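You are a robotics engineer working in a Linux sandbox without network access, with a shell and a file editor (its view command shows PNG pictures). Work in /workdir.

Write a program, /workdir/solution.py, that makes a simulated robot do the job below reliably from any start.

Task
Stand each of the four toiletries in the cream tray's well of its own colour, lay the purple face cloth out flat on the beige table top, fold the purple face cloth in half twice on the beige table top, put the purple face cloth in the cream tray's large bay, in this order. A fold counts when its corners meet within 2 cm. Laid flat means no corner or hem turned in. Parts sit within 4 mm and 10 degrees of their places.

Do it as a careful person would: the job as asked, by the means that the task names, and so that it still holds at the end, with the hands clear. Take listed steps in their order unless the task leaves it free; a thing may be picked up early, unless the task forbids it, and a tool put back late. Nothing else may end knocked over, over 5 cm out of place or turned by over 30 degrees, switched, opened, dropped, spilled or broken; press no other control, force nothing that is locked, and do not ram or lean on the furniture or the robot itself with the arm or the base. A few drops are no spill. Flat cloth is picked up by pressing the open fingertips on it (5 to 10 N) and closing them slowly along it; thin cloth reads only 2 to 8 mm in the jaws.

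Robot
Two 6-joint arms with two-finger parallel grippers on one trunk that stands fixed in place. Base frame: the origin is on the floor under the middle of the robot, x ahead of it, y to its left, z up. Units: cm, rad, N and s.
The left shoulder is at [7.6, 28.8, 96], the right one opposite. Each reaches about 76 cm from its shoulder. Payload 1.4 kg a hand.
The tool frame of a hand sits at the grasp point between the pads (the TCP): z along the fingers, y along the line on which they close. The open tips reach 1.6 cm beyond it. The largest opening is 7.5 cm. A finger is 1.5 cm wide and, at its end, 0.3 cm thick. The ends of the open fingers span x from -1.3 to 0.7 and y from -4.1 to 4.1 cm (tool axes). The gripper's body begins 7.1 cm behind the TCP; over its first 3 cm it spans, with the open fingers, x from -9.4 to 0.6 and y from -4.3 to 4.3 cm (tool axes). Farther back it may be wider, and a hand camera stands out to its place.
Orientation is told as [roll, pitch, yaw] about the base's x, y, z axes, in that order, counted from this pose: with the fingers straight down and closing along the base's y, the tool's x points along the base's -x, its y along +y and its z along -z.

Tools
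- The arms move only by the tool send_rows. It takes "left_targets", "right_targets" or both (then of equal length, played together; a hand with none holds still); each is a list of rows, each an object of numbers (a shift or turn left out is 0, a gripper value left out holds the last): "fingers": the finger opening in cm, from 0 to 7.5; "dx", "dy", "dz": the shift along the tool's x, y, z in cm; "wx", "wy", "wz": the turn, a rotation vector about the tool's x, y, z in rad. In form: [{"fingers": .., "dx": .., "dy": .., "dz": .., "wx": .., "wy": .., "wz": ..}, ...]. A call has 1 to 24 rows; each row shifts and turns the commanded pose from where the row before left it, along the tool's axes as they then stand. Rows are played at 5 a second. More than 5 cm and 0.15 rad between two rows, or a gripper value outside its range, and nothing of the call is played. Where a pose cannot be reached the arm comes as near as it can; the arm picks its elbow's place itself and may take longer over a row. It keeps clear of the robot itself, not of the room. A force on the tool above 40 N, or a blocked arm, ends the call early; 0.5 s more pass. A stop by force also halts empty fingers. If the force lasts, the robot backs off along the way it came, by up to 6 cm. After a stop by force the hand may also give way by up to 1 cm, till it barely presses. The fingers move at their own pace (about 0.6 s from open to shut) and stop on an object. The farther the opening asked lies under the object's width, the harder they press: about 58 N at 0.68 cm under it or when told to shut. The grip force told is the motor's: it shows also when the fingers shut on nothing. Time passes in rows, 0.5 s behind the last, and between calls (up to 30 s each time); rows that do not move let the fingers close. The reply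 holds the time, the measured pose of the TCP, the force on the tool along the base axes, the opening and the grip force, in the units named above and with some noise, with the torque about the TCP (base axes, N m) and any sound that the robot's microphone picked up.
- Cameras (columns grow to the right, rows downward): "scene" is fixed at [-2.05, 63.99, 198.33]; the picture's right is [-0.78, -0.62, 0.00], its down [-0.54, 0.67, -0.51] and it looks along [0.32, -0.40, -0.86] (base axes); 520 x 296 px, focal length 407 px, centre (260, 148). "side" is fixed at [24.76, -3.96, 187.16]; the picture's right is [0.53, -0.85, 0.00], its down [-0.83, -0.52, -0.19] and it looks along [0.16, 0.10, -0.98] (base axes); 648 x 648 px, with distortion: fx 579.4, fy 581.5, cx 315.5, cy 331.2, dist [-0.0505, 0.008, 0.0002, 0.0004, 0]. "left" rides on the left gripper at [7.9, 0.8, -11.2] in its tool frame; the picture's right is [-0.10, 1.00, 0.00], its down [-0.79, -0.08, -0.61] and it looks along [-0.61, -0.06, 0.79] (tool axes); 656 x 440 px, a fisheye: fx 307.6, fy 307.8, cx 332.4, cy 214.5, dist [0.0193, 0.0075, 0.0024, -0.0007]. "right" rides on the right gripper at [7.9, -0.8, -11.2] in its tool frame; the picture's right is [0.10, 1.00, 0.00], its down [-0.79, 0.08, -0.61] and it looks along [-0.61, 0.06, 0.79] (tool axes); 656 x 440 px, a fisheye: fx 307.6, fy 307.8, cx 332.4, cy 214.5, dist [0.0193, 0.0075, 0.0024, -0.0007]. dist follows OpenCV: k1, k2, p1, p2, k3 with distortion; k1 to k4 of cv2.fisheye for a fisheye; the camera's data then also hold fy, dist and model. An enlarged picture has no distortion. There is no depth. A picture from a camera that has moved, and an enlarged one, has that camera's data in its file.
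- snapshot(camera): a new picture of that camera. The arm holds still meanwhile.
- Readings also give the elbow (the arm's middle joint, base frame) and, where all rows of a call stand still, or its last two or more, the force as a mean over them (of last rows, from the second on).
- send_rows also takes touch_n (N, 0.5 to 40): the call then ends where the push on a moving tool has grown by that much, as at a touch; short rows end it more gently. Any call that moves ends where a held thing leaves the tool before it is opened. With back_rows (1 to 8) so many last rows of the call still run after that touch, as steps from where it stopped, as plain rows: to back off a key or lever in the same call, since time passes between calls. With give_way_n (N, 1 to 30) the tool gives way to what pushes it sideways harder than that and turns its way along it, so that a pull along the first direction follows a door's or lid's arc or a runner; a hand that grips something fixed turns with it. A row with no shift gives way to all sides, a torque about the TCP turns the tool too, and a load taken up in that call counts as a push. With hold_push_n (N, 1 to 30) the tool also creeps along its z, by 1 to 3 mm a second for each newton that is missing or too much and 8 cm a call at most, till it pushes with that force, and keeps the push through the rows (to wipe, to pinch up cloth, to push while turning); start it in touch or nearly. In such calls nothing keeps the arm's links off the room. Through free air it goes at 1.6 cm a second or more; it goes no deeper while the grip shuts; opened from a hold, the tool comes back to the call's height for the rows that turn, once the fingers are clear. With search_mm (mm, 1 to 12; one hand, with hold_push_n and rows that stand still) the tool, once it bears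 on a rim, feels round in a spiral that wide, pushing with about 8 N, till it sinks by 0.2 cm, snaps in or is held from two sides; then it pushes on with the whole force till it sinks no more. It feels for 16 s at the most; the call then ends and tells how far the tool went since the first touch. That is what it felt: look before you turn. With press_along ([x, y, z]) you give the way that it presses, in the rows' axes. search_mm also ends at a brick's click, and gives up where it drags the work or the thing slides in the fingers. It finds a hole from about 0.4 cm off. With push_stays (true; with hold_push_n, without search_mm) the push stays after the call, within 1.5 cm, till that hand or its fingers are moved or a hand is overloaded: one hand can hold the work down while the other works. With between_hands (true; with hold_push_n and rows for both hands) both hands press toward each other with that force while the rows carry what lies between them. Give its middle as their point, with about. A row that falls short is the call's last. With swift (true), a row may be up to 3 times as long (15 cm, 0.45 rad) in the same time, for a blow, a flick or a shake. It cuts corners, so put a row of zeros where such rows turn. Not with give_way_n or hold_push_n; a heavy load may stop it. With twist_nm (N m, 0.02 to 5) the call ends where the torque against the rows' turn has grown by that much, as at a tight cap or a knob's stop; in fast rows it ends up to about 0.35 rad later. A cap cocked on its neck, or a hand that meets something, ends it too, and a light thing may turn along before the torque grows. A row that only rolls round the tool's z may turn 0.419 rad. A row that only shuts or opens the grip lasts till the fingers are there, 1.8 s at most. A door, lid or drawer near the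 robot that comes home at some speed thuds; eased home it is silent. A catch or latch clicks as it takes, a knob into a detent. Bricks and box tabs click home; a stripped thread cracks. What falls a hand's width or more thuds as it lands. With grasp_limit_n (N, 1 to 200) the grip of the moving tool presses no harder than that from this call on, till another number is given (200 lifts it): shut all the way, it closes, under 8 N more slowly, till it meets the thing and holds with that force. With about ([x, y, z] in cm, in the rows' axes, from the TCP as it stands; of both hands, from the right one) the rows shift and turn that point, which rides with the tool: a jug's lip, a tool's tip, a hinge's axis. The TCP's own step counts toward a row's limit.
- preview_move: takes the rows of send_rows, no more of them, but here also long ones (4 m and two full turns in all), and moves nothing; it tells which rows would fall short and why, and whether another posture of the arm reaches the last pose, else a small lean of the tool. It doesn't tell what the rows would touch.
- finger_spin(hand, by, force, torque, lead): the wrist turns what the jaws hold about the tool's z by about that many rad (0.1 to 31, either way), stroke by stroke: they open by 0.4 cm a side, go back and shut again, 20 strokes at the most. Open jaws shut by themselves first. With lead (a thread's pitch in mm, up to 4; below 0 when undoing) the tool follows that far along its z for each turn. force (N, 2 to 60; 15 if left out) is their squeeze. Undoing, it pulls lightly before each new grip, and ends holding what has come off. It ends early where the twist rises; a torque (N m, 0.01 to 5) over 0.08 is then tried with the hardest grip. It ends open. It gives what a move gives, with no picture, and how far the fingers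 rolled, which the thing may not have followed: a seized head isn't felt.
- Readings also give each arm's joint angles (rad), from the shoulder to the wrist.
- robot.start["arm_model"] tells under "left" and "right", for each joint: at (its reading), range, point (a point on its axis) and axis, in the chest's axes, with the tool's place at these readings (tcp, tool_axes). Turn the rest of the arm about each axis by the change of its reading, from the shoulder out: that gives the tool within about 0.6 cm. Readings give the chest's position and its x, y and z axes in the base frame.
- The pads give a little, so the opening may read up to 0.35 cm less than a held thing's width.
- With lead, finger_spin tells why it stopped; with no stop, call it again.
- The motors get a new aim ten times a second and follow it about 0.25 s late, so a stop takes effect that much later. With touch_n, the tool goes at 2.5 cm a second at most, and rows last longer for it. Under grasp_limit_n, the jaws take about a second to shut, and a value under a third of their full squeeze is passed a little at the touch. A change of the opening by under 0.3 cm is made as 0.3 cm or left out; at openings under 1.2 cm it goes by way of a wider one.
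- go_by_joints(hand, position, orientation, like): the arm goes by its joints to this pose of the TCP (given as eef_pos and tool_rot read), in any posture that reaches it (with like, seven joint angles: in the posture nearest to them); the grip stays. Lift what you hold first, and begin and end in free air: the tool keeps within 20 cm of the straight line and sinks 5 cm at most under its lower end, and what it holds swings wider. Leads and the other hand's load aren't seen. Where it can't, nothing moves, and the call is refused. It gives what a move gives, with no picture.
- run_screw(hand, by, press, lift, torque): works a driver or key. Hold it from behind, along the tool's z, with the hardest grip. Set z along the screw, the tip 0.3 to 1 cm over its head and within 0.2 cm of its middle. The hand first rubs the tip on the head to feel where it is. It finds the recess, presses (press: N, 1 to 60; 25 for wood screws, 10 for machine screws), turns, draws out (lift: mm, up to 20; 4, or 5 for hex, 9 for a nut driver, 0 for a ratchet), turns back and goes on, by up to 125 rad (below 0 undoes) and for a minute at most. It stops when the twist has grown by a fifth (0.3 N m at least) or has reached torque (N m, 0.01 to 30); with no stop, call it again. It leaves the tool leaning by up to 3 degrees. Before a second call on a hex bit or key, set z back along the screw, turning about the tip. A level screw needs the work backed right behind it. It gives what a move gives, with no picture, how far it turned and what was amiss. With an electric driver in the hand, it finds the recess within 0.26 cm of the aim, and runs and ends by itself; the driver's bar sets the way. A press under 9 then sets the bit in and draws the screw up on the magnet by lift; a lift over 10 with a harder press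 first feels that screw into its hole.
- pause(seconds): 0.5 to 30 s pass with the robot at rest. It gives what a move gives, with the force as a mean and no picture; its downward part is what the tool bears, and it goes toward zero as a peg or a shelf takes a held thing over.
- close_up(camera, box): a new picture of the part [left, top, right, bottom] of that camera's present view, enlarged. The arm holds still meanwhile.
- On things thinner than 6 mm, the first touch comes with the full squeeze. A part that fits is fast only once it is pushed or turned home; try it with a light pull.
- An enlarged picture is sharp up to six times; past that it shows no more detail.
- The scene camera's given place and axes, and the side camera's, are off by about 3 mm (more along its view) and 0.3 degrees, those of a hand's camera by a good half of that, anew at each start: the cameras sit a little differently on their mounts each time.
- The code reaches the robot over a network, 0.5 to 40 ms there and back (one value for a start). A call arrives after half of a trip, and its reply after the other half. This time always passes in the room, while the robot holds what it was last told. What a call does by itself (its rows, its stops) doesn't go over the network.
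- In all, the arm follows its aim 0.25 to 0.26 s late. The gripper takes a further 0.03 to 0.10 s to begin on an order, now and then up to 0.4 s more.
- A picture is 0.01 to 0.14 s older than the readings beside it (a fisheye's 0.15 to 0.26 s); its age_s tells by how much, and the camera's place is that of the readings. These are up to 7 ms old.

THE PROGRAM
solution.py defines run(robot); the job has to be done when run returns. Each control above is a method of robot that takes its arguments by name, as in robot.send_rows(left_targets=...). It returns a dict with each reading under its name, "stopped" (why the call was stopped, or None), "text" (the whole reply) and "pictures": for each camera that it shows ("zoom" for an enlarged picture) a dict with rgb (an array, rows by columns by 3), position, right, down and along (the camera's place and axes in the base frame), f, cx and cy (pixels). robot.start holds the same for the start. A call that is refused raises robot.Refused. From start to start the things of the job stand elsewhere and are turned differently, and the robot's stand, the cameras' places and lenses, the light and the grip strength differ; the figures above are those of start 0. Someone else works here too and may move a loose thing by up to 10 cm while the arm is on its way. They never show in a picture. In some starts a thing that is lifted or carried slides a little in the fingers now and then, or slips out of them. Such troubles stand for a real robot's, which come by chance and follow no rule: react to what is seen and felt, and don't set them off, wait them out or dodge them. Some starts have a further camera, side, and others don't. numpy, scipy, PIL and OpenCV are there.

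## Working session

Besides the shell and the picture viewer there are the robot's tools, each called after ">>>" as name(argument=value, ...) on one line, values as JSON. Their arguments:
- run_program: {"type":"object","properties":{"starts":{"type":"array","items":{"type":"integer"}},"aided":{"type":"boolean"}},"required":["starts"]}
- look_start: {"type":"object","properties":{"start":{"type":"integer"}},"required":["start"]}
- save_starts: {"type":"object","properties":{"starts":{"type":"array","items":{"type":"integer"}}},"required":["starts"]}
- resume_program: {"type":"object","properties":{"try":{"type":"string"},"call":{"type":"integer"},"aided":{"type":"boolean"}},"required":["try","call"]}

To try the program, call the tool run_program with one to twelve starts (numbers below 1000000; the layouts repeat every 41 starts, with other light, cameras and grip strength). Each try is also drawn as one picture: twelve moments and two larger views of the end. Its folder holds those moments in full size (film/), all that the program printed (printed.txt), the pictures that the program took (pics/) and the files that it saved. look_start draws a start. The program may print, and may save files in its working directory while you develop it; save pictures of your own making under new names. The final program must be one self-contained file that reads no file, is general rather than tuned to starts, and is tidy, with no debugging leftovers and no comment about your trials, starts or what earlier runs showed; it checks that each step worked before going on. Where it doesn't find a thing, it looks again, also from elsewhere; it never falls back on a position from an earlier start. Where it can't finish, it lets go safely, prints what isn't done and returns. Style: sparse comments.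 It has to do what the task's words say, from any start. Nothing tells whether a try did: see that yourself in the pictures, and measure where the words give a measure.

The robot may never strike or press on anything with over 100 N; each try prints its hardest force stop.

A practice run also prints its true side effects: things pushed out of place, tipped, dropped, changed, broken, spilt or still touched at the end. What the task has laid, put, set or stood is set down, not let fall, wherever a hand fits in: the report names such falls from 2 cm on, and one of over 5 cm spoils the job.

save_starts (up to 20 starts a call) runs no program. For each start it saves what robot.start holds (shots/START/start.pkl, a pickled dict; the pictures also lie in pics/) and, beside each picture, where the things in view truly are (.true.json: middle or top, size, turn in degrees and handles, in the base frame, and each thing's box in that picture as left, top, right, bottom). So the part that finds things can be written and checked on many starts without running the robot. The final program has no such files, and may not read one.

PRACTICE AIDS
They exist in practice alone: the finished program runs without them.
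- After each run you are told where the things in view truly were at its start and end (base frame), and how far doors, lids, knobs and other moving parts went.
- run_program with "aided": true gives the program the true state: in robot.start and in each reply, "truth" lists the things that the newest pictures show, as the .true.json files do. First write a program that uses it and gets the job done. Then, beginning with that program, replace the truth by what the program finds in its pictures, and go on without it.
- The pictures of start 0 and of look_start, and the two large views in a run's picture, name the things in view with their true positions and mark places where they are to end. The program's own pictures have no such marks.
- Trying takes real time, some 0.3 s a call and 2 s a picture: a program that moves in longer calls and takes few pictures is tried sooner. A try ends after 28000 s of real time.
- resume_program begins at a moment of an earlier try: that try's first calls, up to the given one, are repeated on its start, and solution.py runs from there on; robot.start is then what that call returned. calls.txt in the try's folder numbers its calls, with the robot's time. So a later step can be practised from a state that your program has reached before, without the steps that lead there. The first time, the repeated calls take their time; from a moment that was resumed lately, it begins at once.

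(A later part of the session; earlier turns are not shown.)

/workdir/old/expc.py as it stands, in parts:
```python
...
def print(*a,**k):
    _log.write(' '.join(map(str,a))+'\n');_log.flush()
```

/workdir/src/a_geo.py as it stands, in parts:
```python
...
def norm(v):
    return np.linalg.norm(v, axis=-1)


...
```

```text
truly, parts that move: sanitiser trigger turns from 0 (shut) to 20 (open) degrees: -0 at the start, -0 to -0 on the way, -0 at the end; glass cleaner trigger turns from 0 (shut) to 20 (open) degrees: -0 at the start, -0 to -0 on the way, -0 at the end; descaler trigger turns from 0 (shut) to 20 (open) degrees: -0 at the start, -0 to -0 on the way, -0 at the end; bathroom cleaner trigger turns from 0 (shut) to 20 (open) degrees: -0 at the start, -0 to -0 on the way, -0 at the end; floor cleaner trigger turns from 0 (shut) to 20 (open) degrees: -0 at the start, -0 to -0 on the way, -0 at the end; degreaser trigger turns from 0 (shut) to 20 (open) degrees: -0 at the start, -0 to -0 on the way, -0 at the end
Setback: the cloth has left the fingers
Setback: the cloth has left the fingers
Setback: the cloth has left the fingers
Setback: the fingers did not get all layers

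start 1013: the program ran to its end; ended at 1051 s after 374 calls; force stops 2, the hardest at 42 N; side effects: none; picture: runs/080_start1013/film.png
truly, at the start (base frame, cm): cream shower kit tray middle [36.1, 52.0, 75.7], turned -80.0 degrees; shower gel bottle middle [30.1, -16.9, 79.8], turned -92.0 degrees; shampoo bottle middle [30.4, -8.9, 79.3], turned -92.0 degrees; hand cream jar middle [22.4, -8.7, 76.9], turned -92.0 degrees; deodorant stick middle [22.1, -16.6, 78.1], turned -92.0 degrees; purple face cloth middle [55.7, -5.7, 76.0], its own corners [[55.8, -4.8, 74.3], [66.9, -1.1, 74.3], [49.0, -18.3, 74.3], [42.4, 0.3, 74.4]], 35% lying open; beige table top top [54.5, 33.0, 74.0], turned -90.0 degrees; cream tray's large bay top [35.3, 56.2, 74.4], turned -80.0 degrees; red toiletry tray middle [26.2, -12.8, 74.6], turned -92.0 degrees; glass cleaner spray middle [37.8, -44.0, 99.0], turned -6.0 degrees
truly, at the end (base frame, cm): cream shower kit tray middle [32.2, 52.4, 75.7], turned -86.0 degrees; shower gel bottle middle [31.5, 43.7, 78.3], turned -57.0 degrees; shampoo bottle middle [36.7, 42.6, 79.4], turned -41.0 degrees; hand cream jar middle [32.0, -3.4, 77.2], turned -122.0 degrees; deodorant stick middle [25.3, 39.1, 78.2], turned -76.0 degrees; purple face cloth middle [55.7, -5.7, 76.0], its own corners [[55.8, -4.8, 74.3], [66.9, -1.1, 74.3], [49.0, -18.3, 74.3], [42.4, 0.3, 74.4]], 35% lying open; beige table top top [54.5, 33.0, 74.0], turned -90.0 degrees; cream tray's large bay top [31.8, 56.6, 74.4], turned -86.0 degrees; glass cleaner trigger middle [34.4, -43.6, 108.2], turned to -0.0 degrees (shut 0.0, open 20.0); glass cleaner spray middle [37.8, -44.0, 99.0], turned -6.0 degrees; descaler trigger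 middle [35.1, -54.2, 108.2], turned to -0.0 degrees (shut 0.0, open 20.0); descaler spray middle [38.5, -53.5, 99.0], turned 13.0 degrees; toilet gel bottle middle [39.7, -63.9, 97.4], turned 15.0 degrees; sanitiser trigger middle [47.4, -42.8, 108.2], turned to -0.0 degrees (shut 0.0, open 20.0); degreaser trigger middle [48.0, -52.6, 108.2], turned to -0.0 degrees (shut 0.0, open 20.0); sanitiser spray middle [50.8, -43.1, 99.0], turned -5.0 degrees
truly, parts that move: sanitiser trigger turns from 0 (shut) to 20 (open) degrees: -0 at the start, -0 to -0 on the way, -0 at the end; bathroom cleaner trigger turns from 0 (shut) to 20 (open) degrees: -0 at the start, -0 to -0 on the way, -0 at the end; glass cleaner trigger turns from 0 (shut) to 20 (open) degrees: -0 at the start, -0 to -0 on the way, -0 at the end; degreaser trigger turns from 0 (shut) to 20 (open) degrees: -0 at the start, -0 to -0 on the way, -0 at the end; descaler trigger turns from 0 (shut) to 20 (open) degrees: -0 at the start, -0 to -0 on the way, -0 at the end
Setback: the load has slid in the fingers
Setback: the green one is not where it was
Setback: the pink one is not where it was
Setback: the load has slid in the fingers
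Setback: the blue one is not where it was
Setback: the pink one is not where it was
Setback: the green one is not where it was
Setback: the pink one is not where it was
Setback: the pink one is not where it was
Setback: the pink one is not where it was
Setback: the pink one is not where it was
Setback: the pink one is not where it was
Setback: the pink one is not where it was
Setback: the pink one is not where it was
Setback: the pink one is not where it was
Setback: the pink one is not where it was
Setback: the pink one is not where it was
Setback: the pink one is not where it was
Setback: the pink one is not where it was
Setback: the pink one is not where it was
Setback: the pink one is not where it was
Setback: the pink one is not where it was
Setback: the pink one is not where it was
Setback: the pink one is not where it was
Setback: the pink one is not where it was
Setback: the pink one is not where it was
Setback: the pink one is not where it was
Setback: the pink one is not where it was
Setback: the pink one is not where it was
Setback: the pink one is not where it was
Setback: the pink one is not where it was
Setback: the pink one is not where it was
Setback: the pink one is not where it was
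Setback: the pink one is not where it was
Setback: the pink one is not where it was
Setback: the pink one is not where it was
Setback: the pink one is not where it was
Setback: the pink one is not where it was
Giving up: out of time
Not done: the cloth does not lie folded twice in the bay.
Not done: not seen standing in its well: blue, green, pink

start 1016: the program ran to its end; ended at 395 s after 246 calls; force stops 2, the hardest at 40 N; side effects: none; picture: runs/080_start1016/film.png
truly, at the start (base frame, cm): cream shower kit tray middle [45.1, 40.8, 75.7], turned 169.0 degrees; shower gel bottle middle [37.2, -25.4, 79.8], turned -91.0 degrees; shampoo bottle middle [37.4, -17.4, 79.3], turned -91.0 degrees; hand cream jar middle [29.4, -17.3, 76.9], turned -91.0 degrees; deodorant stick middle [29.2, -25.2, 78.1], turned -91.0 degrees; purple face cloth middle [62.5, -14.0, 75.8], its own corners [[62.4, -12.6, 74.3], [72.5, -6.8, 74.3], [60.3, -25.4, 74.3], [47.3, -11.9, 74.4]], 37% lying open; beige table top top [59.5, 28.0, 74.0], turned -90.0 degrees; cream tray's large bay top [49.3, 39.9, 74.4], turned 169.0 degrees; glass cleaner trigger middle [39.4, -48.6, 108.2], turned to -0.0 degrees (shut 0.0, open 20.0); glass cleaner spray middle [42.8, -49.0, 99.0], turned -6.0 degrees; descaler trigger middle [40.1, -59.2, 108.2], turned to -0.0 degrees (shut 0.0, open 20.0); descaler spray middle [43.4, -58.5, 99.0], turned 13.0 degrees; sanitiser trigger middle [52.4, -47.8, 108.2], turned to -0.0 degrees (shut 0.0, open 20.0); sanitiser spray middle [55.8, -48.1, 99.0], turned -5.0 degrees; degreaser trigger middle [53.0, -57.6, 108.2], turned to -0.0 degrees (shut 0.0, open 20.0); toilet gel bottle middle [44.7, -68.9, 97.4],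 turned 15.0 degrees
truly, at the end (base frame, cm): cream shower kit tray middle [45.1, 40.7, 75.7], turned 169.0 degrees; shower gel bottle middle [33.1, 31.3, 79.8], turned -6.0 degrees; shampoo bottle middle [34.5, 38.8, 79.3], turned -19.0 degrees; hand cream jar middle [36.1, 46.4, 76.9], turned -28.0 degrees; deodorant stick middle [37.5, 53.8, 78.1], turned 14.0 degrees; purple face cloth middle [49.2, 39.6, 76.1], its own corners [[46.2, 46.7, 76.0], [45.1, 47.3, 78.0], [45.8, 47.7, 77.2], [46.2, 48.2, 76.9]], 24% lying open; beige table top top [59.5, 28.0, 74.0], turned -90.0 degrees; cream tray's large bay top [49.3, 39.8, 74.4], turned 169.0 degrees; glass cleaner trigger middle [39.4, -48.6, 108.2], turned to -0.0 degrees (shut 0.0, open 20.0); glass cleaner spray middle [42.8, -49.0, 99.0], turned -6.0 degrees; descaler trigger middle [40.1, -59.2, 108.2], turned to -0.0 degrees (shut 0.0, open 20.0); descaler spray middle [43.4, -58.5, 99.0], turned 13.0 degrees; toilet gel bottle middle [44.7, -68.9, 97.4], turned 15.0 degrees; sanitiser trigger middle [52.4, -47.8, 108.2], turned to -0.0 degrees (shut 0.0, open 20.0); red toiletry tray middle [33.0, -22.1, 74.6], turned -91.0 degrees; degreaser trigger middle [53.0, -57.6, 108.2], turned to -0.0 degrees (shut 0.0, open 20.0)
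truly, parts that move: glass cleaner trigger turns from 0 (shut) to 20 (open) degrees: -0 at the start, -0 to -0 on the way, -0 at the end; descaler trigger turns from 0 (shut) to 20 (open) degrees: -0 at the start, -0 to -0 on the way, -0 at the end; sanitiser trigger turns from 0 (shut) to 20 (open) degrees: -0 at the start, -0 to -0 on the way, -0 at the end; degreaser trigger turns from 0 (shut) to 20 (open) degrees: -0 at the start, -0 to -0 on the way, -0 at the end; bathroom cleaner trigger turns from 0 (shut) to 20 (open) degrees: -0 at the start, -0 to -0 on the way, -0 at the end; floor cleaner trigger turns from 0 (shut) to 20 (open) degrees: -0 at the start, -0 to -0 on the way, -0 at the end

start 1019: the program ran to its end; ended at 970 s after 509 calls; force stops 6, the hardest at 40 N; side effects: none; picture: runs/080_start1019/film.png
truly, at the start (base frame, cm): cream shower kit tray middle [39.2, 40.5, 75.7], turned -92.0 degrees; shower gel bottle middle [36.5, -30.9, 79.8], turned -109.0 degrees; shampoo bottle middle [39.0, -23.3, 79.3], turned -109.0 degrees; hand cream jar middle [31.4, -20.8, 76.9], turned -109.0 degrees; deodorant stick middle [28.9, -28.3, 78.1], turned -109.0 degrees; purple face cloth middle [58.8, -30.9, 75.8], its own corners [[58.9, -29.1, 74.3], [70.1, -24.6, 74.3], [53.0, -39.1, 74.3], [43.4, -26.6, 74.4]], 40% lying open; beige table top top [59.5, 18.0, 74.0], turned -90.0 degrees; cream tray's large bay top [39.4, 44.8, 74.4], turned -92.0 degrees; glass cleaner trigger middle [39.4, -58.6, 108.2], turned to -0.0 degrees (shut 0.0, open 20.0); glass cleaner spray middle [42.8, -59.0, 99.0], turned -6.0 degrees; descaler trigger middle [40.1, -69.2, 108.2], turned to -0.0 degrees (shut 0.0, open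 20.0); descaler spray middle [43.4, -68.5, 99.0], turned 13.0 degrees; sanitiser trigger middle [52.4, -57.8, 108.2], turned to -0.0 degrees (shut 0.0, open 20.0); sanitiser spray middle [55.8, -58.1, 99.0], turned -5.0 degrees; degreaser trigger middle [53.0, -67.6, 108.2], turned to -0.0 degrees (shut 0.0, open 20.0); red toiletry tray middle [34.0, -25.8, 74.6], turned -109.0 degrees
truly, at the end (base frame, cm): cream shower kit tray middle [39.2, 40.5, 75.7], turned -92.0 degrees; shower gel bottle middle [50.0, 30.1, 79.8], turned -15.0 degrees; shampoo bottle middle [42.5, 30.4, 79.3], turned -27.0 degrees; hand cream jar middle [35.1, 30.6, 76.9], turned -133.0 degrees; deodorant stick middle [27.3, 31.1, 78.1], turned -63.0 degrees; purple face cloth middle [38.6, 44.6, 76.2], its own corners [[32.1, 50.4, 77.0], [29.6, 48.5, 76.5], [32.1, 49.3, 76.2], [33.7, 50.1, 76.5]], 24% lying open; beige table top top [59.5, 18.0, 74.0], turned -90.0 degrees; cream tray's large bay top [39.3, 44.8, 74.4], turned -92.0 degrees; glass cleaner trigger middle [39.4, -58.6, 108.2], turned to -0.0 degrees (shut 0.0, open 20.0); glass cleaner spray middle [42.8, -59.0, 99.0], turned -6.0 degrees; descaler spray middle [43.4, -68.5, 99.0], turned 13.0 degrees; red toiletry tray middle [34.0, -25.8, 74.6], turned -109.0 degrees; sanitiser trigger middle [52.4, -57.8, 108.2], turned to -0.0 degrees (shut 0.0, open 20.0); sanitiser spray middle [55.8, -58.1, 99.0], turned -5.0 degrees; toilet gel bottle middle [44.7, -78.9, 97.4], turned 15.0 degrees
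truly, parts that move: glass cleaner trigger turns from 0 (shut) to 20 (open) degrees: -0 at the start, -0 to -0 on the way, -0 at the end; descaler trigger turns from 0 (shut) to 20 (open) degrees: -0 at the start, -0 to -0 on the way, -0 at the end; sanitiser trigger turns from 0 (shut) to 20 (open) degrees: -0 at the start, -0 to -0 on the way, -0 at the end; degreaser trigger turns from 0 (shut) to 20 (open) degrees: -0 at the start, -0 to -0 on the way, -0 at the end; bathroom cleaner trigger turns from 0 (shut) to 20 (open) degrees: -0 at the start, -0 to -0 on the way, -0 at the end
Starting over: the stack in the bay is not even.
Starting over: the first fold is not even.
Setback: the fingers did not get all layers

start 1022: the program ran to its end; ended at 405 s after 230 calls; force stops 2, the hardest at 40 N; side effects: none; picture: runs/080_start1022/film.png
truly, at the start (base frame, cm): cream shower kit tray middle [38.9, 37.0, 75.7], turned 1.0 degrees; shower gel bottle middle [35.2, -25.0, 79.8], turned -109.0 degrees; shampoo bottle middle [37.8, -17.5, 79.3], turned -109.0 degrees; hand cream jar middle [30.2, -14.9, 76.9], turned -109.0 degrees; deodorant stick middle [27.6, -22.4, 78.1], turned -109.0 degrees; purple face cloth middle [63.5, -22.0, 75.9], its own corners [[63.6, -21.1, 74.3], [74.7, -18.1, 74.4], [59.4, -34.3, 73.4], [50.4, -14.0, 74.4]], 38% lying open; beige table top top [59.5, 28.0, 74.0], turned -90.0 degrees; cream tray's large bay top [34.6, 36.9, 74.4], turned 1.0 degrees; red toiletry tray middle [32.7, -19.9, 74.6], turned -109.0 degrees; glass cleaner spray middle [42.8, -49.0, 99.0], turned -6.0 degrees; glass cleaner trigger middle [39.4, -48.6, 108.2], turned to -0.0 degrees (shut 0.0, open 20.0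); sanitiser trigger middle [52.4, -47.8, 108.2], turned to -0.0 degrees (shut 0.0, open 20.0); sanitiser spray middle [55.8, -48.1, 99.0], turned -5.0 degrees
truly, at the end (base frame, cm): cream shower kit tray middle [38.5, 40.9, 75.7], turned 7.0 degrees; shower gel bottle middle [46.9, 53.5, 79.8], turned 4.0 degrees; shampoo bottle middle [47.8, 45.8, 79.3], turned -31.0 degrees; hand cream jar middle [49.0, 38.3, 76.9], turned -36.0 degrees; deodorant stick middle [49.7, 30.8, 78.1], turned -40.0 degrees; purple face cloth middle [34.6, 38.3, 75.8], its own corners [[29.9, 31.3, 74.8], [29.1, 30.6, 76.7], [28.1, 31.2, 75.9], [29.2, 30.7, 75.7]], 25% lying open; beige table top top [59.5, 28.0, 74.0], turned -90.0 degrees; cream tray's large bay top [34.2, 40.3, 74.4], turned 7.0 degrees; glass cleaner trigger middle [39.4, -48.6, 108.2], turned to -0.0 degrees (shut 0.0, open 20.0); glass cleaner spray middle [42.8, -49.0, 99.0], turned -6.0 degrees; descaler trigger middle [40.1, -59.2, 108.2], turned to -0.0 degrees (shut 0.0, open 20.0); descaler spray middle [43.4, -58.5, 99.0], turned 13.0 degrees; toilet gel bottle middle [44.7, -68.9, 97.4], turned 15.0 degrees; sanitiser trigger middle [52.4, -47.8, 108.2], turned to -0.0 degrees (shut 0.0, open 20.0); red toiletry tray middle [32.6, -21.0, 74.6], turned -109.0 degrees; degreaser trigger middle [53.0, -57.6, 108.2], turned to -0.0 degrees (shut 0.0, open 20.0)
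truly, parts that move: glass cleaner trigger turns from 0 (shut) to 20 (open) degrees: -0 at the start, -0 to -0 on the way, -0 at the end; sanitiser trigger turns from 0 (shut) to 20 (open) degrees: -0 at the start, -0 to -0 on the way, -0 at the end; descaler trigger turns from 0 (shut) to 20 (open) degrees: -0 at the start, -0 to -0 on the way, -0 at the end; degreaser trigger turns from 0 (shut) to 20 (open) degrees: -0 at the start, -0 to -0 on the way, -0 at the end; bathroom cleaner trigger turns from 0 (shut) to 20 (open) degrees: -0 at the start, -0 to -0 on the way, -0 at the end

start 1025: the program ran to its end; ended at 894 s after 483 calls; force stops 0; side effects: kit cloth on the floor; picture: runs/080_start1025/film.png
truly, at the start (base frame, cm): cream shower kit tray middle [49.3, 29.2, 75.7], turned -165.0 degrees; shower gel bottle middle [41.4, -29.9, 79.8], turned -83.0 degrees; shampoo bottle middle [40.5, -22.0, 79.3], turned -83.0 degrees; hand cream jar middle [32.5, -22.9, 76.9], turned -83.0 degrees; deodorant stick middle [33.5, -30.8, 78.1], turned -83.0 degrees; purple face cloth middle [67.8, -22.4, 75.9], its own corners [[67.7, -21.0, 74.3], [76.3, -13.6, 74.3], [67.5, -33.0, 74.3], [52.9, -21.9, 74.4]], 36% lying open; beige table top top [64.5, 23.0, 74.0], turned -90.0 degrees; cream tray's large bay top [53.4, 30.3, 74.4], turned -165.0 degrees; red toiletry tray middle [37.0, -26.4, 74.6], turned -83.0 degrees; glass cleaner spray middle [47.8, -54.0, 99.0], turned -6.0 degrees; glass cleaner trigger middle [44.4, -53.6, 108.2], turned to -0.0 degrees (shut 0.0, open 20.0); sanitiser trigger middle [57.4, -52.8, 108.2], turned to -0.0 degrees (shut 0.0, open 20.0); sanitiser spray middle [60.8, -53.1, 99.0],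 turned -5.0 degrees
truly, at the end (base frame, cm): cream shower kit tray middle [49.3, 29.2, 75.7], turned -165.0 degrees; shower gel bottle middle [42.5, 15.6, 79.8], turned -31.0 degrees; shampoo bottle middle [40.6, 23.0, 79.3], turned -18.0 degrees; hand cream jar middle [38.7, 30.3, 76.9], turned -4.0 degrees; deodorant stick middle [36.6, 37.7, 78.1], turned 24.0 degrees; purple face cloth middle [24.3, 1.2, 4.1], its own corners [[31.0, -3.5, 2.8], [36.0, 1.0, 0.7], [28.3, -4.0, 1.9], [25.5, 6.8, 5.7]], 30% lying open; beige table top top [64.5, 23.0, 74.0], turned -90.0 degrees; cream tray's large bay top [53.4, 30.3, 74.4], turned -165.0 degrees; glass cleaner trigger middle [44.4, -53.6, 108.2], turned to -0.0 degrees (shut 0.0, open 20.0); glass cleaner spray middle [47.8, -54.0, 99.0], turned -6.0 degrees; descaler trigger middle [45.1, -64.2, 108.2], turned to -0.0 degrees (shut 0.0, open 20.0); descaler spray middle [48.4, -63.5, 99.0], turned 13.0 degrees; red toiletry tray middle [37.1, -27.1, 74.6], turned -83.0 degrees; sanitiser trigger middle [57.4, -52.8, 108.2], turned to -0.0 degrees (shut 0.0, open 20.0); toilet gel bottle middle [49.7, -73.9, 97.4], turned 15.0 degrees; sanitiser spray middle [60.8, -53.1, 99.0], turned -5.0 degrees
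truly, parts that move: glass cleaner trigger turns from 0 (shut) to 20 (open) degrees: -0 at the start, -0 to -0 on the way, -0 at the end; sanitiser trigger turns from 0 (shut) to 20 (open) degrees: -0 at the start, -0 to -0 on the way, -0 at the end; descaler trigger turns from 0 (shut) to 20 (open) degrees: -0 at the start, -0 to -0 on the way, -0 at the end; bathroom cleaner trigger turns from 0 (shut) to 20 (open) degrees: -0 at the start, -0 to -0 on the way, -0 at the end; degreaser trigger turns from 0 (shut) to 20 (open) degrees: -0 at the start, -0 to -0 on the way, -0 at the end
Starting over: the stack in the bay is not even.
Starting over: the first fold is not even.
Setback: the cloth has left the fingers
Giving up: the cloth is not found
Not done: the cloth does not lie folded twice in the bay.

start 1028: the program ran to its end; ended at 678 s after 355 calls; force stops 0; side effects: none; picture: runs/080_start1028/film.png
truly, at the start (base frame, cm): cream shower kit tray middle [39.9, 57.6, 75.7], turned -90.0 degrees; shower gel bottle middle [35.8, -15.5, 79.8], turned -106.0 degrees; shampoo bottle middle [38.0, -7.8, 79.3], turned -106.0 degrees; hand cream jar middle [30.4, -5.6, 76.9], turned -106.0 degrees; deodorant stick middle [28.1, -13.2, 78.1], turned -106.0 degrees; purple face cloth middle [57.5, -9.3, 75.7], its own corners [[57.5, -7.9, 74.3], [68.8, -3.8, 74.3], [53.7, -19.9, 74.3], [43.2, -4.6, 75.2]], 38% lying open; beige table top top [59.5, 38.0, 74.0], turned -90.0 degrees; cream tray's large bay top [39.9, 61.9, 74.4], turned -90.0 degrees; red toiletry tray middle [33.1, -10.5, 74.6], turned -106.0 degrees; glass cleaner spray middle [42.8, -39.0, 99.0], turned -6.0 degrees
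truly, at the end (base frame, cm): cream shower kit tray middle [40.0, 57.6, 75.7], turned -90.0 degrees; shower gel bottle middle [51.4, 47.5, 79.8], turned -28.0 degrees; shampoo bottle middle [43.8, 47.6, 79.3], turned -45.0 degrees; hand cream jar middle [36.2, 47.7, 76.9], turned 39.0 degrees; deodorant stick middle [28.6, 47.7, 78.1], turned 55.0 degrees; purple face cloth middle [39.3, 62.4, 75.8], its own corners [[33.8, 56.2, 76.0], [33.7, 56.5, 78.4], [33.7, 56.4, 77.7], [34.7, 55.2, 76.4]], 26% lying open; beige table top top [59.5, 38.0, 74.0], turned -90.0 degrees; cream tray's large bay top [40.0, 61.9, 74.4], turned -90.0 degrees; descaler trigger middle [40.2, -49.2, 108.2], turned to -0.0 degrees (shut 0.0, open 20.0); glass cleaner trigger middle [39.4, -38.6, 108.2], turned to -0.0 degrees (shut 0.0, open 20.0); descaler spray middle [43.5, -48.5, 99.0], turned 13.0 degrees; glass cleaner spray middle [42.8, -39.0, 99.0], turned -6.0 degrees; toilet gel bottle middle [44.7, -58.9, 97.4], turned 15.0 degrees; degreaser trigger middle [53.0, -47.6, 108.2], turned to -0.0 degrees (shut 0.0, open 20.0); degreaser spray middle [56.4, -47.6, 99.0], turned 0.0 degrees; sanitiser spray middle [55.8, -38.1, 99.0], turned -5.0 degrees
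truly, parts that move: sanitiser trigger turns from 0 (shut) to 20 (open) degrees: -0 at the start, -0 to -0 on the way, -0 at the end; glass cleaner trigger turns from 0 (shut) to 20 (open) degrees: -0 at the start, -0 to -0 on the way, -0 at the end; degreaser trigger turns from 0 (shut) to 20 (open) degrees: -0 at the start, -0 to -0 on the way, -0 at the end; descaler trigger turns from 0 (shut) to 20 (open) degrees: -0 at the start, -0 to -0 on the way, -0 at the end; bathroom cleaner trigger turns from 0 (shut) to 20 (open) degrees: -0 at the start, -0 to -0 on the way, -0 at the end; floor cleaner trigger turns from 0 (shut) to 20 (open) degrees: -0 at the start, -0 to -0 on the way, -0 at the end
Starting over: the stack in the bay is not even.

start 1031: the program ran to its end; ended at 896 s after 486 calls; force stops 2, the hardest at 40 N; side effects: none; picture: runs/080_start1031/film.png
truly, at the start (base frame, cm): cream shower kit tray middle [43.0, 37.5, 75.7], turned -79.0 degrees; shower gel bottle middle [40.8, -32.5, 79.8], turned -90.0 degrees; shampoo bottle middle [40.9, -24.5, 79.3], turned -90.0 degrees; hand cream jar middle [32.9, -24.4, 76.9], turned -90.0 degrees; deodorant stick middle [32.8, -32.4, 78.1], turned -90.0 degrees; purple face cloth middle [61.6, -26.5, 75.9], its own corners [[61.2, -25.7, 74.2], [68.8, -16.4, 74.3], [60.4, -35.8, 74.3], [46.8, -27.6, 74.4]], 36% lying open; beige table top top [59.5, 18.0, 74.0], turned -90.0 degrees; cream tray's large bay top [42.2, 41.7, 74.4], turned -79.0 degrees; red toiletry tray middle [36.9, -28.5, 74.6], turned -90.0 degrees; glass cleaner spray middle [42.8, -59.0, 99.0], turned -6.0 degrees; glass cleaner trigger middle [39.4, -58.6, 108.2], turned to -0.0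 degrees (shut 0.0, open 20.0)
truly, at the end (base frame, cm): cream shower kit tray middle [43.0, 37.5, 75.7], turned -79.0 degrees; shower gel bottle middle [56.1, 29.8, 79.8], turned 5.0 degrees; shampoo bottle middle [48.7, 28.4, 79.3], turned -12.0 degrees; hand cream jar middle [41.2, 27.0, 76.9], turned -77.0 degrees; deodorant stick middle [33.6, 25.4, 78.1], turned 12.0 degrees; purple face cloth middle [41.3, 41.1, 75.9], its own corners [[34.5, 45.4, 78.6], [33.3, 45.4, 78.3], [33.5, 45.8, 75.7], [35.1, 45.8, 76.1]], 27% lying open; beige table top top [59.5, 18.0, 74.0], turned -90.0 degrees; cream tray's large bay top [42.2, 41.7, 74.4], turned -79.0 degrees; glass cleaner trigger middle [39.4, -58.6, 108.2], turned to -0.0 degrees (shut 0.0, open 20.0); glass cleaner spray middle [42.8, -59.0, 99.0], turned -6.0 degrees; descaler spray middle [43.4, -68.5, 99.0], turned 13.0 degrees; red toiletry tray middle [36.9, -28.5, 74.6], turned -90.0 degrees; sanitiser trigger middle [52.4, -57.8, 108.2], turned to -0.0 degrees (shut 0.0, open 20.0); sanitiser spray middle [55.8, -58.1, 99.0], turned -5.0 degrees; toilet gel bottle middle [44.7, -78.9, 97.4], turned 15.0 degrees
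truly, parts that move: glass cleaner trigger turns from 0 (shut) to 20 (open) degrees: -0 at the start, -0 to -0 on the way, -0 at the end; sanitiser trigger turns from 0 (shut) to 20 (open) degrees: -0 at the start, -0 to -0 on the way, -0 at the end; bathroom cleaner trigger turns from 0 (shut) to 20 (open) degrees: -0 at the start, -0 to -0 on the way, -0 at the end; descaler trigger turns from 0 (shut) to 20 (open) degrees: -0 at the start, -0 to -0 on the way, -0 at the end; degreaser trigger turns from 0 (shut) to 20 (open) degrees: -0 at the start, -0 to -0 on the way, -0 at the end
Setback: the cloth has left the fingers
Setback: the cloth has left the fingers
Setback: the cloth has left the fingers

start 1034: the program ran to its end; ended at 388 s after 217 calls; force stops 0; side effects: none; picture: runs/080_start1034/film.png
truly, at the start (base frame, cm): cream shower kit tray middle [44.1, 62.8, 75.7], turned -85.0 degrees; shower gel bottle middle [37.5, -4.1, 79.8], turned -77.0 degrees; shampoo bottle middle [35.7, 3.7, 79.3], turned -77.0 degrees; hand cream jar middle [27.9, 2.0, 76.9], turned -77.0 degrees; deodorant stick middle [29.7, -5.8, 78.1], turned -77.0 degrees; purple face cloth middle [61.4, -4.4, 75.9], its own corners [[61.4, -3.1, 74.3], [73.0, -0.1, 74.3], [56.4, -14.5, 74.3], [48.1, 2.4, 74.4]], 37% lying open; beige table top top [59.5, 43.0, 74.0], turned -90.0 degrees; cream tray's large bay top [43.7, 67.1, 74.4], turned -85.0 degrees; descaler trigger middle [40.2, -44.2, 108.2], turned to -0.0 degrees (shut 0.0, open 20.0); glass cleaner trigger middle [39.4, -33.6, 108.2], turned to -0.0 degrees (shut 0.0, open 20.0); descaler spray middle [43.5, -43.5, 99.0], turned 13.0 degrees; glass cleaner spray middle [42.8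, -34.0, 99.0], turned -6.0 degrees; toilet gel bottle middle [44.7, -53.9, 97.4], turned 15.0 degrees; degreaser trigger middle [53.0, -42.6, 108.2], turned to -0.0 degrees (shut 0.0, open 20.0); sanitiser trigger middle [52.4, -32.8, 108.2], turned to -0.0 degrees (shut 0.0, open 20.0); degreaser spray middle [56.4, -42.6, 99.0], turned 0.0 degrees
truly, at the end (base frame, cm): cream shower kit tray middle [44.1, 62.8, 75.7], turned -85.0 degrees; shower gel bottle middle [56.4, 53.9, 79.8], turned -5.0 degrees; shampoo bottle middle [48.7, 53.2, 79.3], turned -7.0 degrees; hand cream jar middle [41.1, 52.4, 76.9], turned 67.0 degrees; deodorant stick middle [33.6, 51.9, 78.1], turned 19.0 degrees; purple face cloth middle [43.3, 67.1, 76.0], its own corners [[38.4, 61.5, 76.1], [38.0, 60.8, 76.0], [37.0, 62.1, 77.4], [35.8, 64.0, 77.4]], 25% lying open; beige table top top [59.5, 43.0, 74.0], turned -90.0 degrees; cream tray's large bay top [43.7, 67.1, 74.4], turned -85.0 degrees; descaler trigger middle [40.2, -44.2, 108.2], turned to -0.0 degrees (shut 0.0, open 20.0); descaler spray middle [43.5, -43.5, 99.0], turned 13.0 degrees; glass cleaner trigger middle [39.4, -33.6, 108.2], turned to -0.0 degrees (shut 0.0, open 20.0); glass cleaner spray middle [42.8, -34.0, 99.0], turned -6.0 degrees; toilet gel bottle middle [44.7, -53.9, 97.4], turned 15.0 degrees; degreaser trigger middle [53.0, -42.6, 108.2], turned to -0.0 degrees (shut 0.0, open 20.0); sanitiser trigger middle [52.4, -32.8, 108.2], turned to -0.0 degrees (shut 0.0, open 20.0); degreaser spray middle [56.4, -42.6, 99.0], turned 0.0 degrees
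truly, parts that move: descaler trigger turns from 0 (shut) to 20 (open) degrees: -0 at the start, -0 to -0 on the way, -0 at the end; glass cleaner trigger turns from 0 (shut) to 20 (open) degrees: -0 at the start, -0 to -0 on the way, -0 at the end; degreaser trigger turns from 0 (shut) to 20 (open) degrees: -0 at the start, -0 to -0 on the way, -0 at the end; sanitiser trigger turns from 0 (shut) to 20 (open) degrees: -0 at the start, -0 to -0 on the way, -0 at the end; bathroom cleaner trigger turns from 0 (shut) to 20 (open) degrees: -0 at the start, -0 to -0 on the way, -0 at the end; floor cleaner trigger turns from 0 (shut) to 20 (open) degrees: -0 at the start, -0 to -0 on the way, -0 at the end
Setback: no free way for the right hand
```

```bash
cd /workdir; cat > dev/final_stats.py <<'EOF'
import numpy as np, itertools
def rep(k,c):
    c=np.array(c); xy=c[:,:2]
    d=sorted(np.linalg.norm(a-b) for a,b in itertools.combinations(xy,2))
    print(k,'max pair %.1f'%d[-1],'from middle xy %.1f'%np.linalg.norm(xy-xy.mean(0),axis=1).max(),'3d %.1f'%np.linalg.norm(c-c.mean(0),axis=1).max(), {'%d%d'%(i,j):round(float(np.linalg.norm(xy[i]-xy[j])),1) for i,j in itertools.combinations(range(4),2)})
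if __name__=='__main__':
  for k,c in {1001:[[34.4,56.3,77.1],[35.8,56.5,75.0],[36.1,55.2,75.4],[34.9,55.6,76.9]],1004:[[38.9,53.5,75.9],[39.4,52.1,78.4],[39.7,54.1,78.1],[39.2,53.9,77.2]],
  1007:[[32.4,57.1,77.6],[35.1,55.2,76.3],[35.1,54.2,76.5],[34.9,56.3,78.2]],1010:[[47.7,39.2,76.4],[46.4,40.0,77.8],[47.3,40.7,78.0],[44.9,38.5,78.9]],
  1016:[[46.2,46.7,76.0],[45.1,47.3,78.0],[45.8,47.7,77.2],[46.2,48.2,76.9]],1019:[[32.1,50.4,77.0],[29.6,48.5,76.5],[32.1,49.3,76.2],[33.7,50.1,76.5]],
  1022:[[29.9,31.3,74.8],[29.1,30.6,76.7],[28.1,31.2,75.9],[29.2,30.7,75.7]],1028:[[33.8,56.2,76.0],[33.7,56.5,78.4],[33.7,56.4,77.7],[34.7,55.2,76.4]],
  1031:[[34.5,45.4,78.6],[33.3,45.4,78.3],[33.5,45.8,75.7],[35.1,45.8,76.1]],1034:[[38.4,61.5,76.1],[38.0,60.8,76.0],[37.0,62.1,77.4],[35.8,64.0,77.4]]}.items(): rep(k,c)
EOF
python3 dev/final_stats.py; ls runs/080_start1013 runs/080_start1013/pics | head -20; ls runs/080_start1013/pics | wc -l; head -c 1500 runs/080_start1013/calls.txt
```

```text
1001 max pair 2.0 from middle xy 1.1 3d 1.4 {'01': 1.4, '02': 2.0, '03': 0.9, '12': 1.3, '13': 1.3, '23': 1.3}
1004 max pair 2.0 from middle xy 1.3 3d 1.6 {'01': 1.5, '02': 1.0, '03': 0.5, '12': 2.0, '13': 1.8, '23': 0.5}
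1007 max pair 4.0 from middle xy 2.4 3d 2.5 {'01': 3.3, '02': 4.0, '03': 2.6, '12': 1.0, '13': 1.1, '23': 2.1}
1010 max pair 3.3 from middle xy 2.0 3d 2.3 {'01': 1.5, '02': 1.6, '03': 2.9, '12': 1.1, '13': 2.1, '23': 3.3}
1016 max pair 1.5 from middle xy 0.9 3d 1.3 {'01': 1.3, '02': 1.1, '03': 1.5, '12': 0.8, '13': 1.4, '23': 0.6}
1019 max pair 4.4 from middle xy 2.5 3d 2.5 {'01': 3.1, '02': 1.1, '03': 1.6, '12': 2.6, '13': 4.4, '23': 1.8}
1022 max pair 1.8 from middle xy 1.0 3d 1.3 {'01': 1.1, '02': 1.8, '03': 0.9, '12': 1.2, '13': 0.1, '23': 1.2}
1028 max pair 1.6 from middle xy 1.1 3d 1.4 {'01': 0.3, '02': 0.2, '03': 1.3, '12': 0.1, '13': 1.6, '23': 1.6}
1031 max pair 1.8 from middle xy 1.0 3d 1.6 {'01': 1.2, '02': 1.1, '03': 0.7, '12': 0.4, '13': 1.8, '23': 1.6}
1034 max pair 3.9 from middle xy 2.4 3d 2.5 {'01': 0.8, '02': 1.5, '03': 3.6, '12': 1.6, '13': 3.9, '23': 2.2}
runs/080_start1013:
calls.txt
film
film.png
pics
printed.txt
solution.py

runs/080_start1013/pics:
000_left.json
000_left.png
000_right.json
000_right.png
000_scene.json
000_scene.png
000_side.json
000_side.png
003_left.json
003_left.png
004_right.json
230
1 1.1 s send_rows
2 4.7 s send_rows
3 4.9 s snapshot
4 5.5 s snapshot
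5 7.9 s send_rows
6 8.2 s snapshot
7 8.4 s snapshot
8 10.9 s send_rows
9 11.2 s snapshot
10 11.4 s snapshot
11 15.3 s send_rows
12 15.6 s snapshot
13 15.8 s snapshot
14 22.4 s send_rows
15 27.0 s send_rows
16 27.3 s snapshot
17 28.9 s send_rows
18 29.8 s send_rows
19 30.8 s send_rows
20 32.2 s send_rows
21 34.4 s send_rows
22 38.7 s send_rows
23 44.3 s send_rows
24 45.0 s send_rows
25 45.3 s snapshot
26 53.0 s send_rows
27 58.5 s send_rows
28 59.6 s send_rows
29 59.8 s snapshot
30 61.8 s send_rows
31 63.3 s send_rows
32 68.8 s send_rows
33 73.1 s send_rows
34 73.4 s snapshot
35 74.5 s send_rows
36 75.4 s send_rows
37 76.3 s send_rows
38 77.2 s send_rows
39 78.1 s send_rows
40 78.4 s snapshot
41 79.5 s send_rows
42 80.4 s send_rows
43 81.3 s send_rows
44 82.2 s send_rows
45 82.5 s snapshot
46 83.6 s send_rows
47 84.5 s send_rows
48 85.4 s send_rows
49 86.3 s send_rows
50 86.6 s snapshot
51 87.6 s send_rows
52 88.9 s send_rows
53 105.9 s send_rows
54 106.6 s send_rows
55 108.8 s send_rows
56 109.1 s snapshot
57 110.9 s send_rows
58 111.8 s send_rows
59 112.8 s send_rows
60 113.7 s send_rows
61 114.6 s send_rows
62 114.8 s snapshot
63 115.9 s send_rows
64 116.8 s send_rows
65 117.7 s send_rows
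66 118.6 s send_rows
67 118.9 s snapshot
68 120.0 s send_rows
69 120.9 s send_rows
70 121.8 s send_rows
71 122.7 s send_rows
72 123.0 s snapshot
73 124.5 s send_rows
74 127.0 s send_rows
75 136.1 s send_rows
76 136.9 s s
```

View /workdir/runs/080_start1013/film.png

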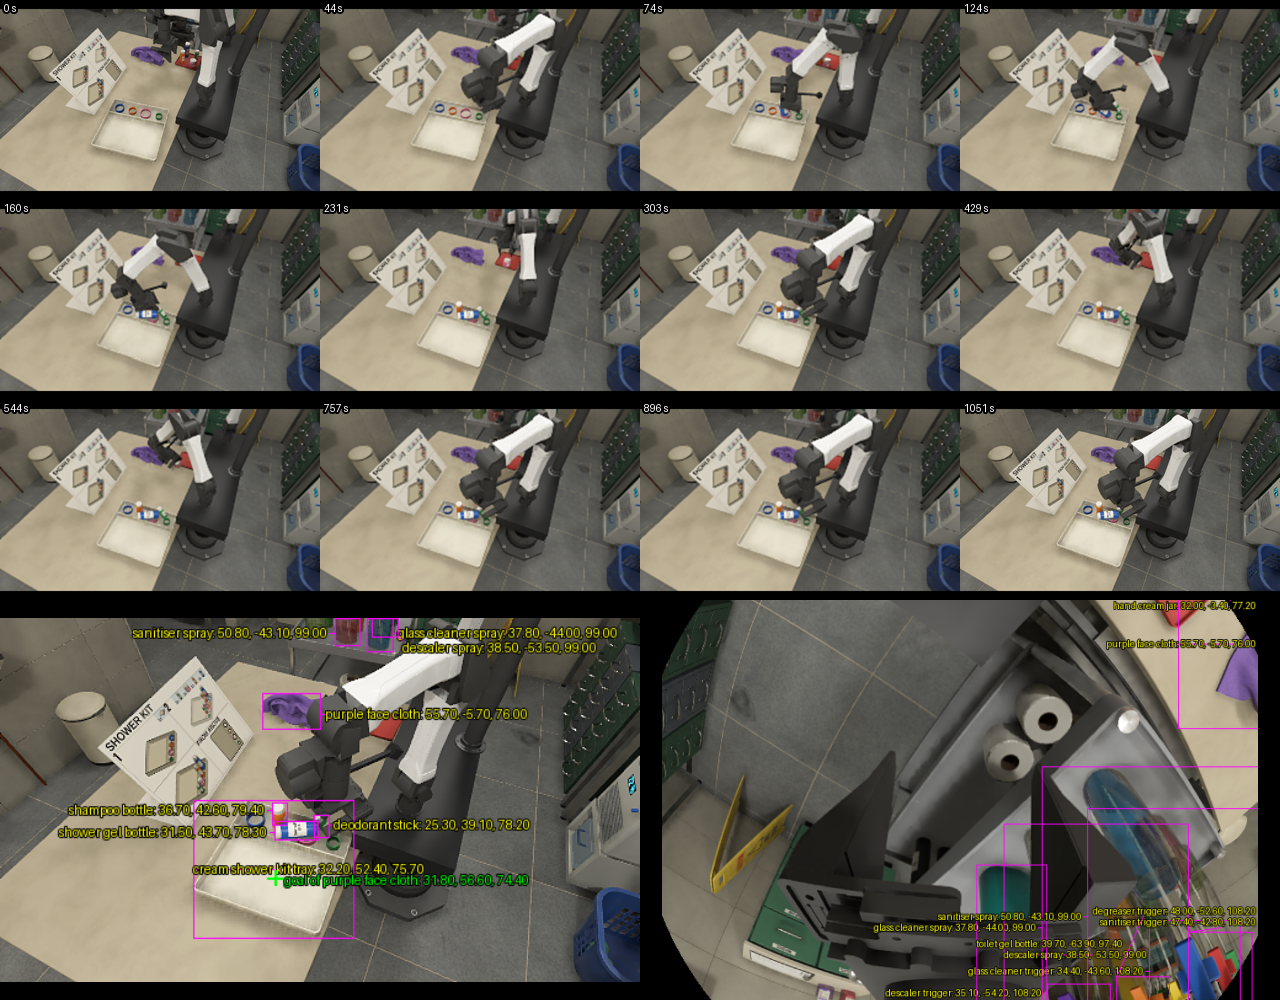

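```bash
cd /workdir; cat > /tmp/sh2.py <<'EOF'
import sys,glob,cv2,numpy as np,os
run,lo,hi=sys.argv[1],int(sys.argv[2]),int(sys.argv[3]); step=int(sys.argv[4]) if len(sys.argv)>4 else 1
T={int(l.split()[0]):l.split()[1] for l in open('runs/%s/calls.txt'%run) if l[0].isdigit()}
fs=[f for f in sorted(glob.glob('runs/%s/pics/*.png'%run)) if lo<=int(os.path.basename(f)[:3])<=hi and ('left' in f or 'right' in f)][::step][:20]
ims=[]
for f in fs:
    im=cv2.resize(cv2.imread(f),(394,264),interpolation=cv2.INTER_AREA); n=os.path.basename(f)[:-4]
    cv2.putText(im,n+' t'+T.get(int(n[:3]),''),(4,16),0,.55,(0,255,255),2); ims.append(im)
ims+=[ims[0]*0]*(-len(ims)%5)
cv2.imwrite('view/s.png',np.vstack([np.hstack(ims[i:i+5]) for i in range(0,len(ims),5)]))
EOF
python3 /tmp/sh2.py 080_start1013 16 110; sed -n 76,125p runs/080_start1013/calls.txt | awk '{printf "%s:%s%s ", $1,$2,substr($4,1,2)}'
```

```text
76:136.9se 77:138.4se 78:138.7sn 79:139.8se 80:140.7se 81:141.6se 82:142.5se 83:143.4se 84:143.7sn 85:144.8se 86:145.7se 87:146.6se 88:147.5se 89:147.8sn 90:148.8pa 91:149.1sn 92:150.4se 93:151.5se 94:152.8se 95:153.7se 96:154.0sn 97:155.3se 98:156.6se 99:157.5se 100:158.8se 101:160.3se 102:160.6sn 103:162.9se 104:163.1sn 105:166.6se 106:166.9sn 107:171.1se 108:171.4sn 109:174.2se 110:174.5sn 111:179.8se 112:180.1sn 113:184.0se 114:184.2sn 115:191.4se 116:191.7sn 117:193.6se 118:194.5se 119:195.4se 120:197.1se 121:202.7se 122:205.9se 123:206.2sn 124:207.4se 125:208.3se 
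```

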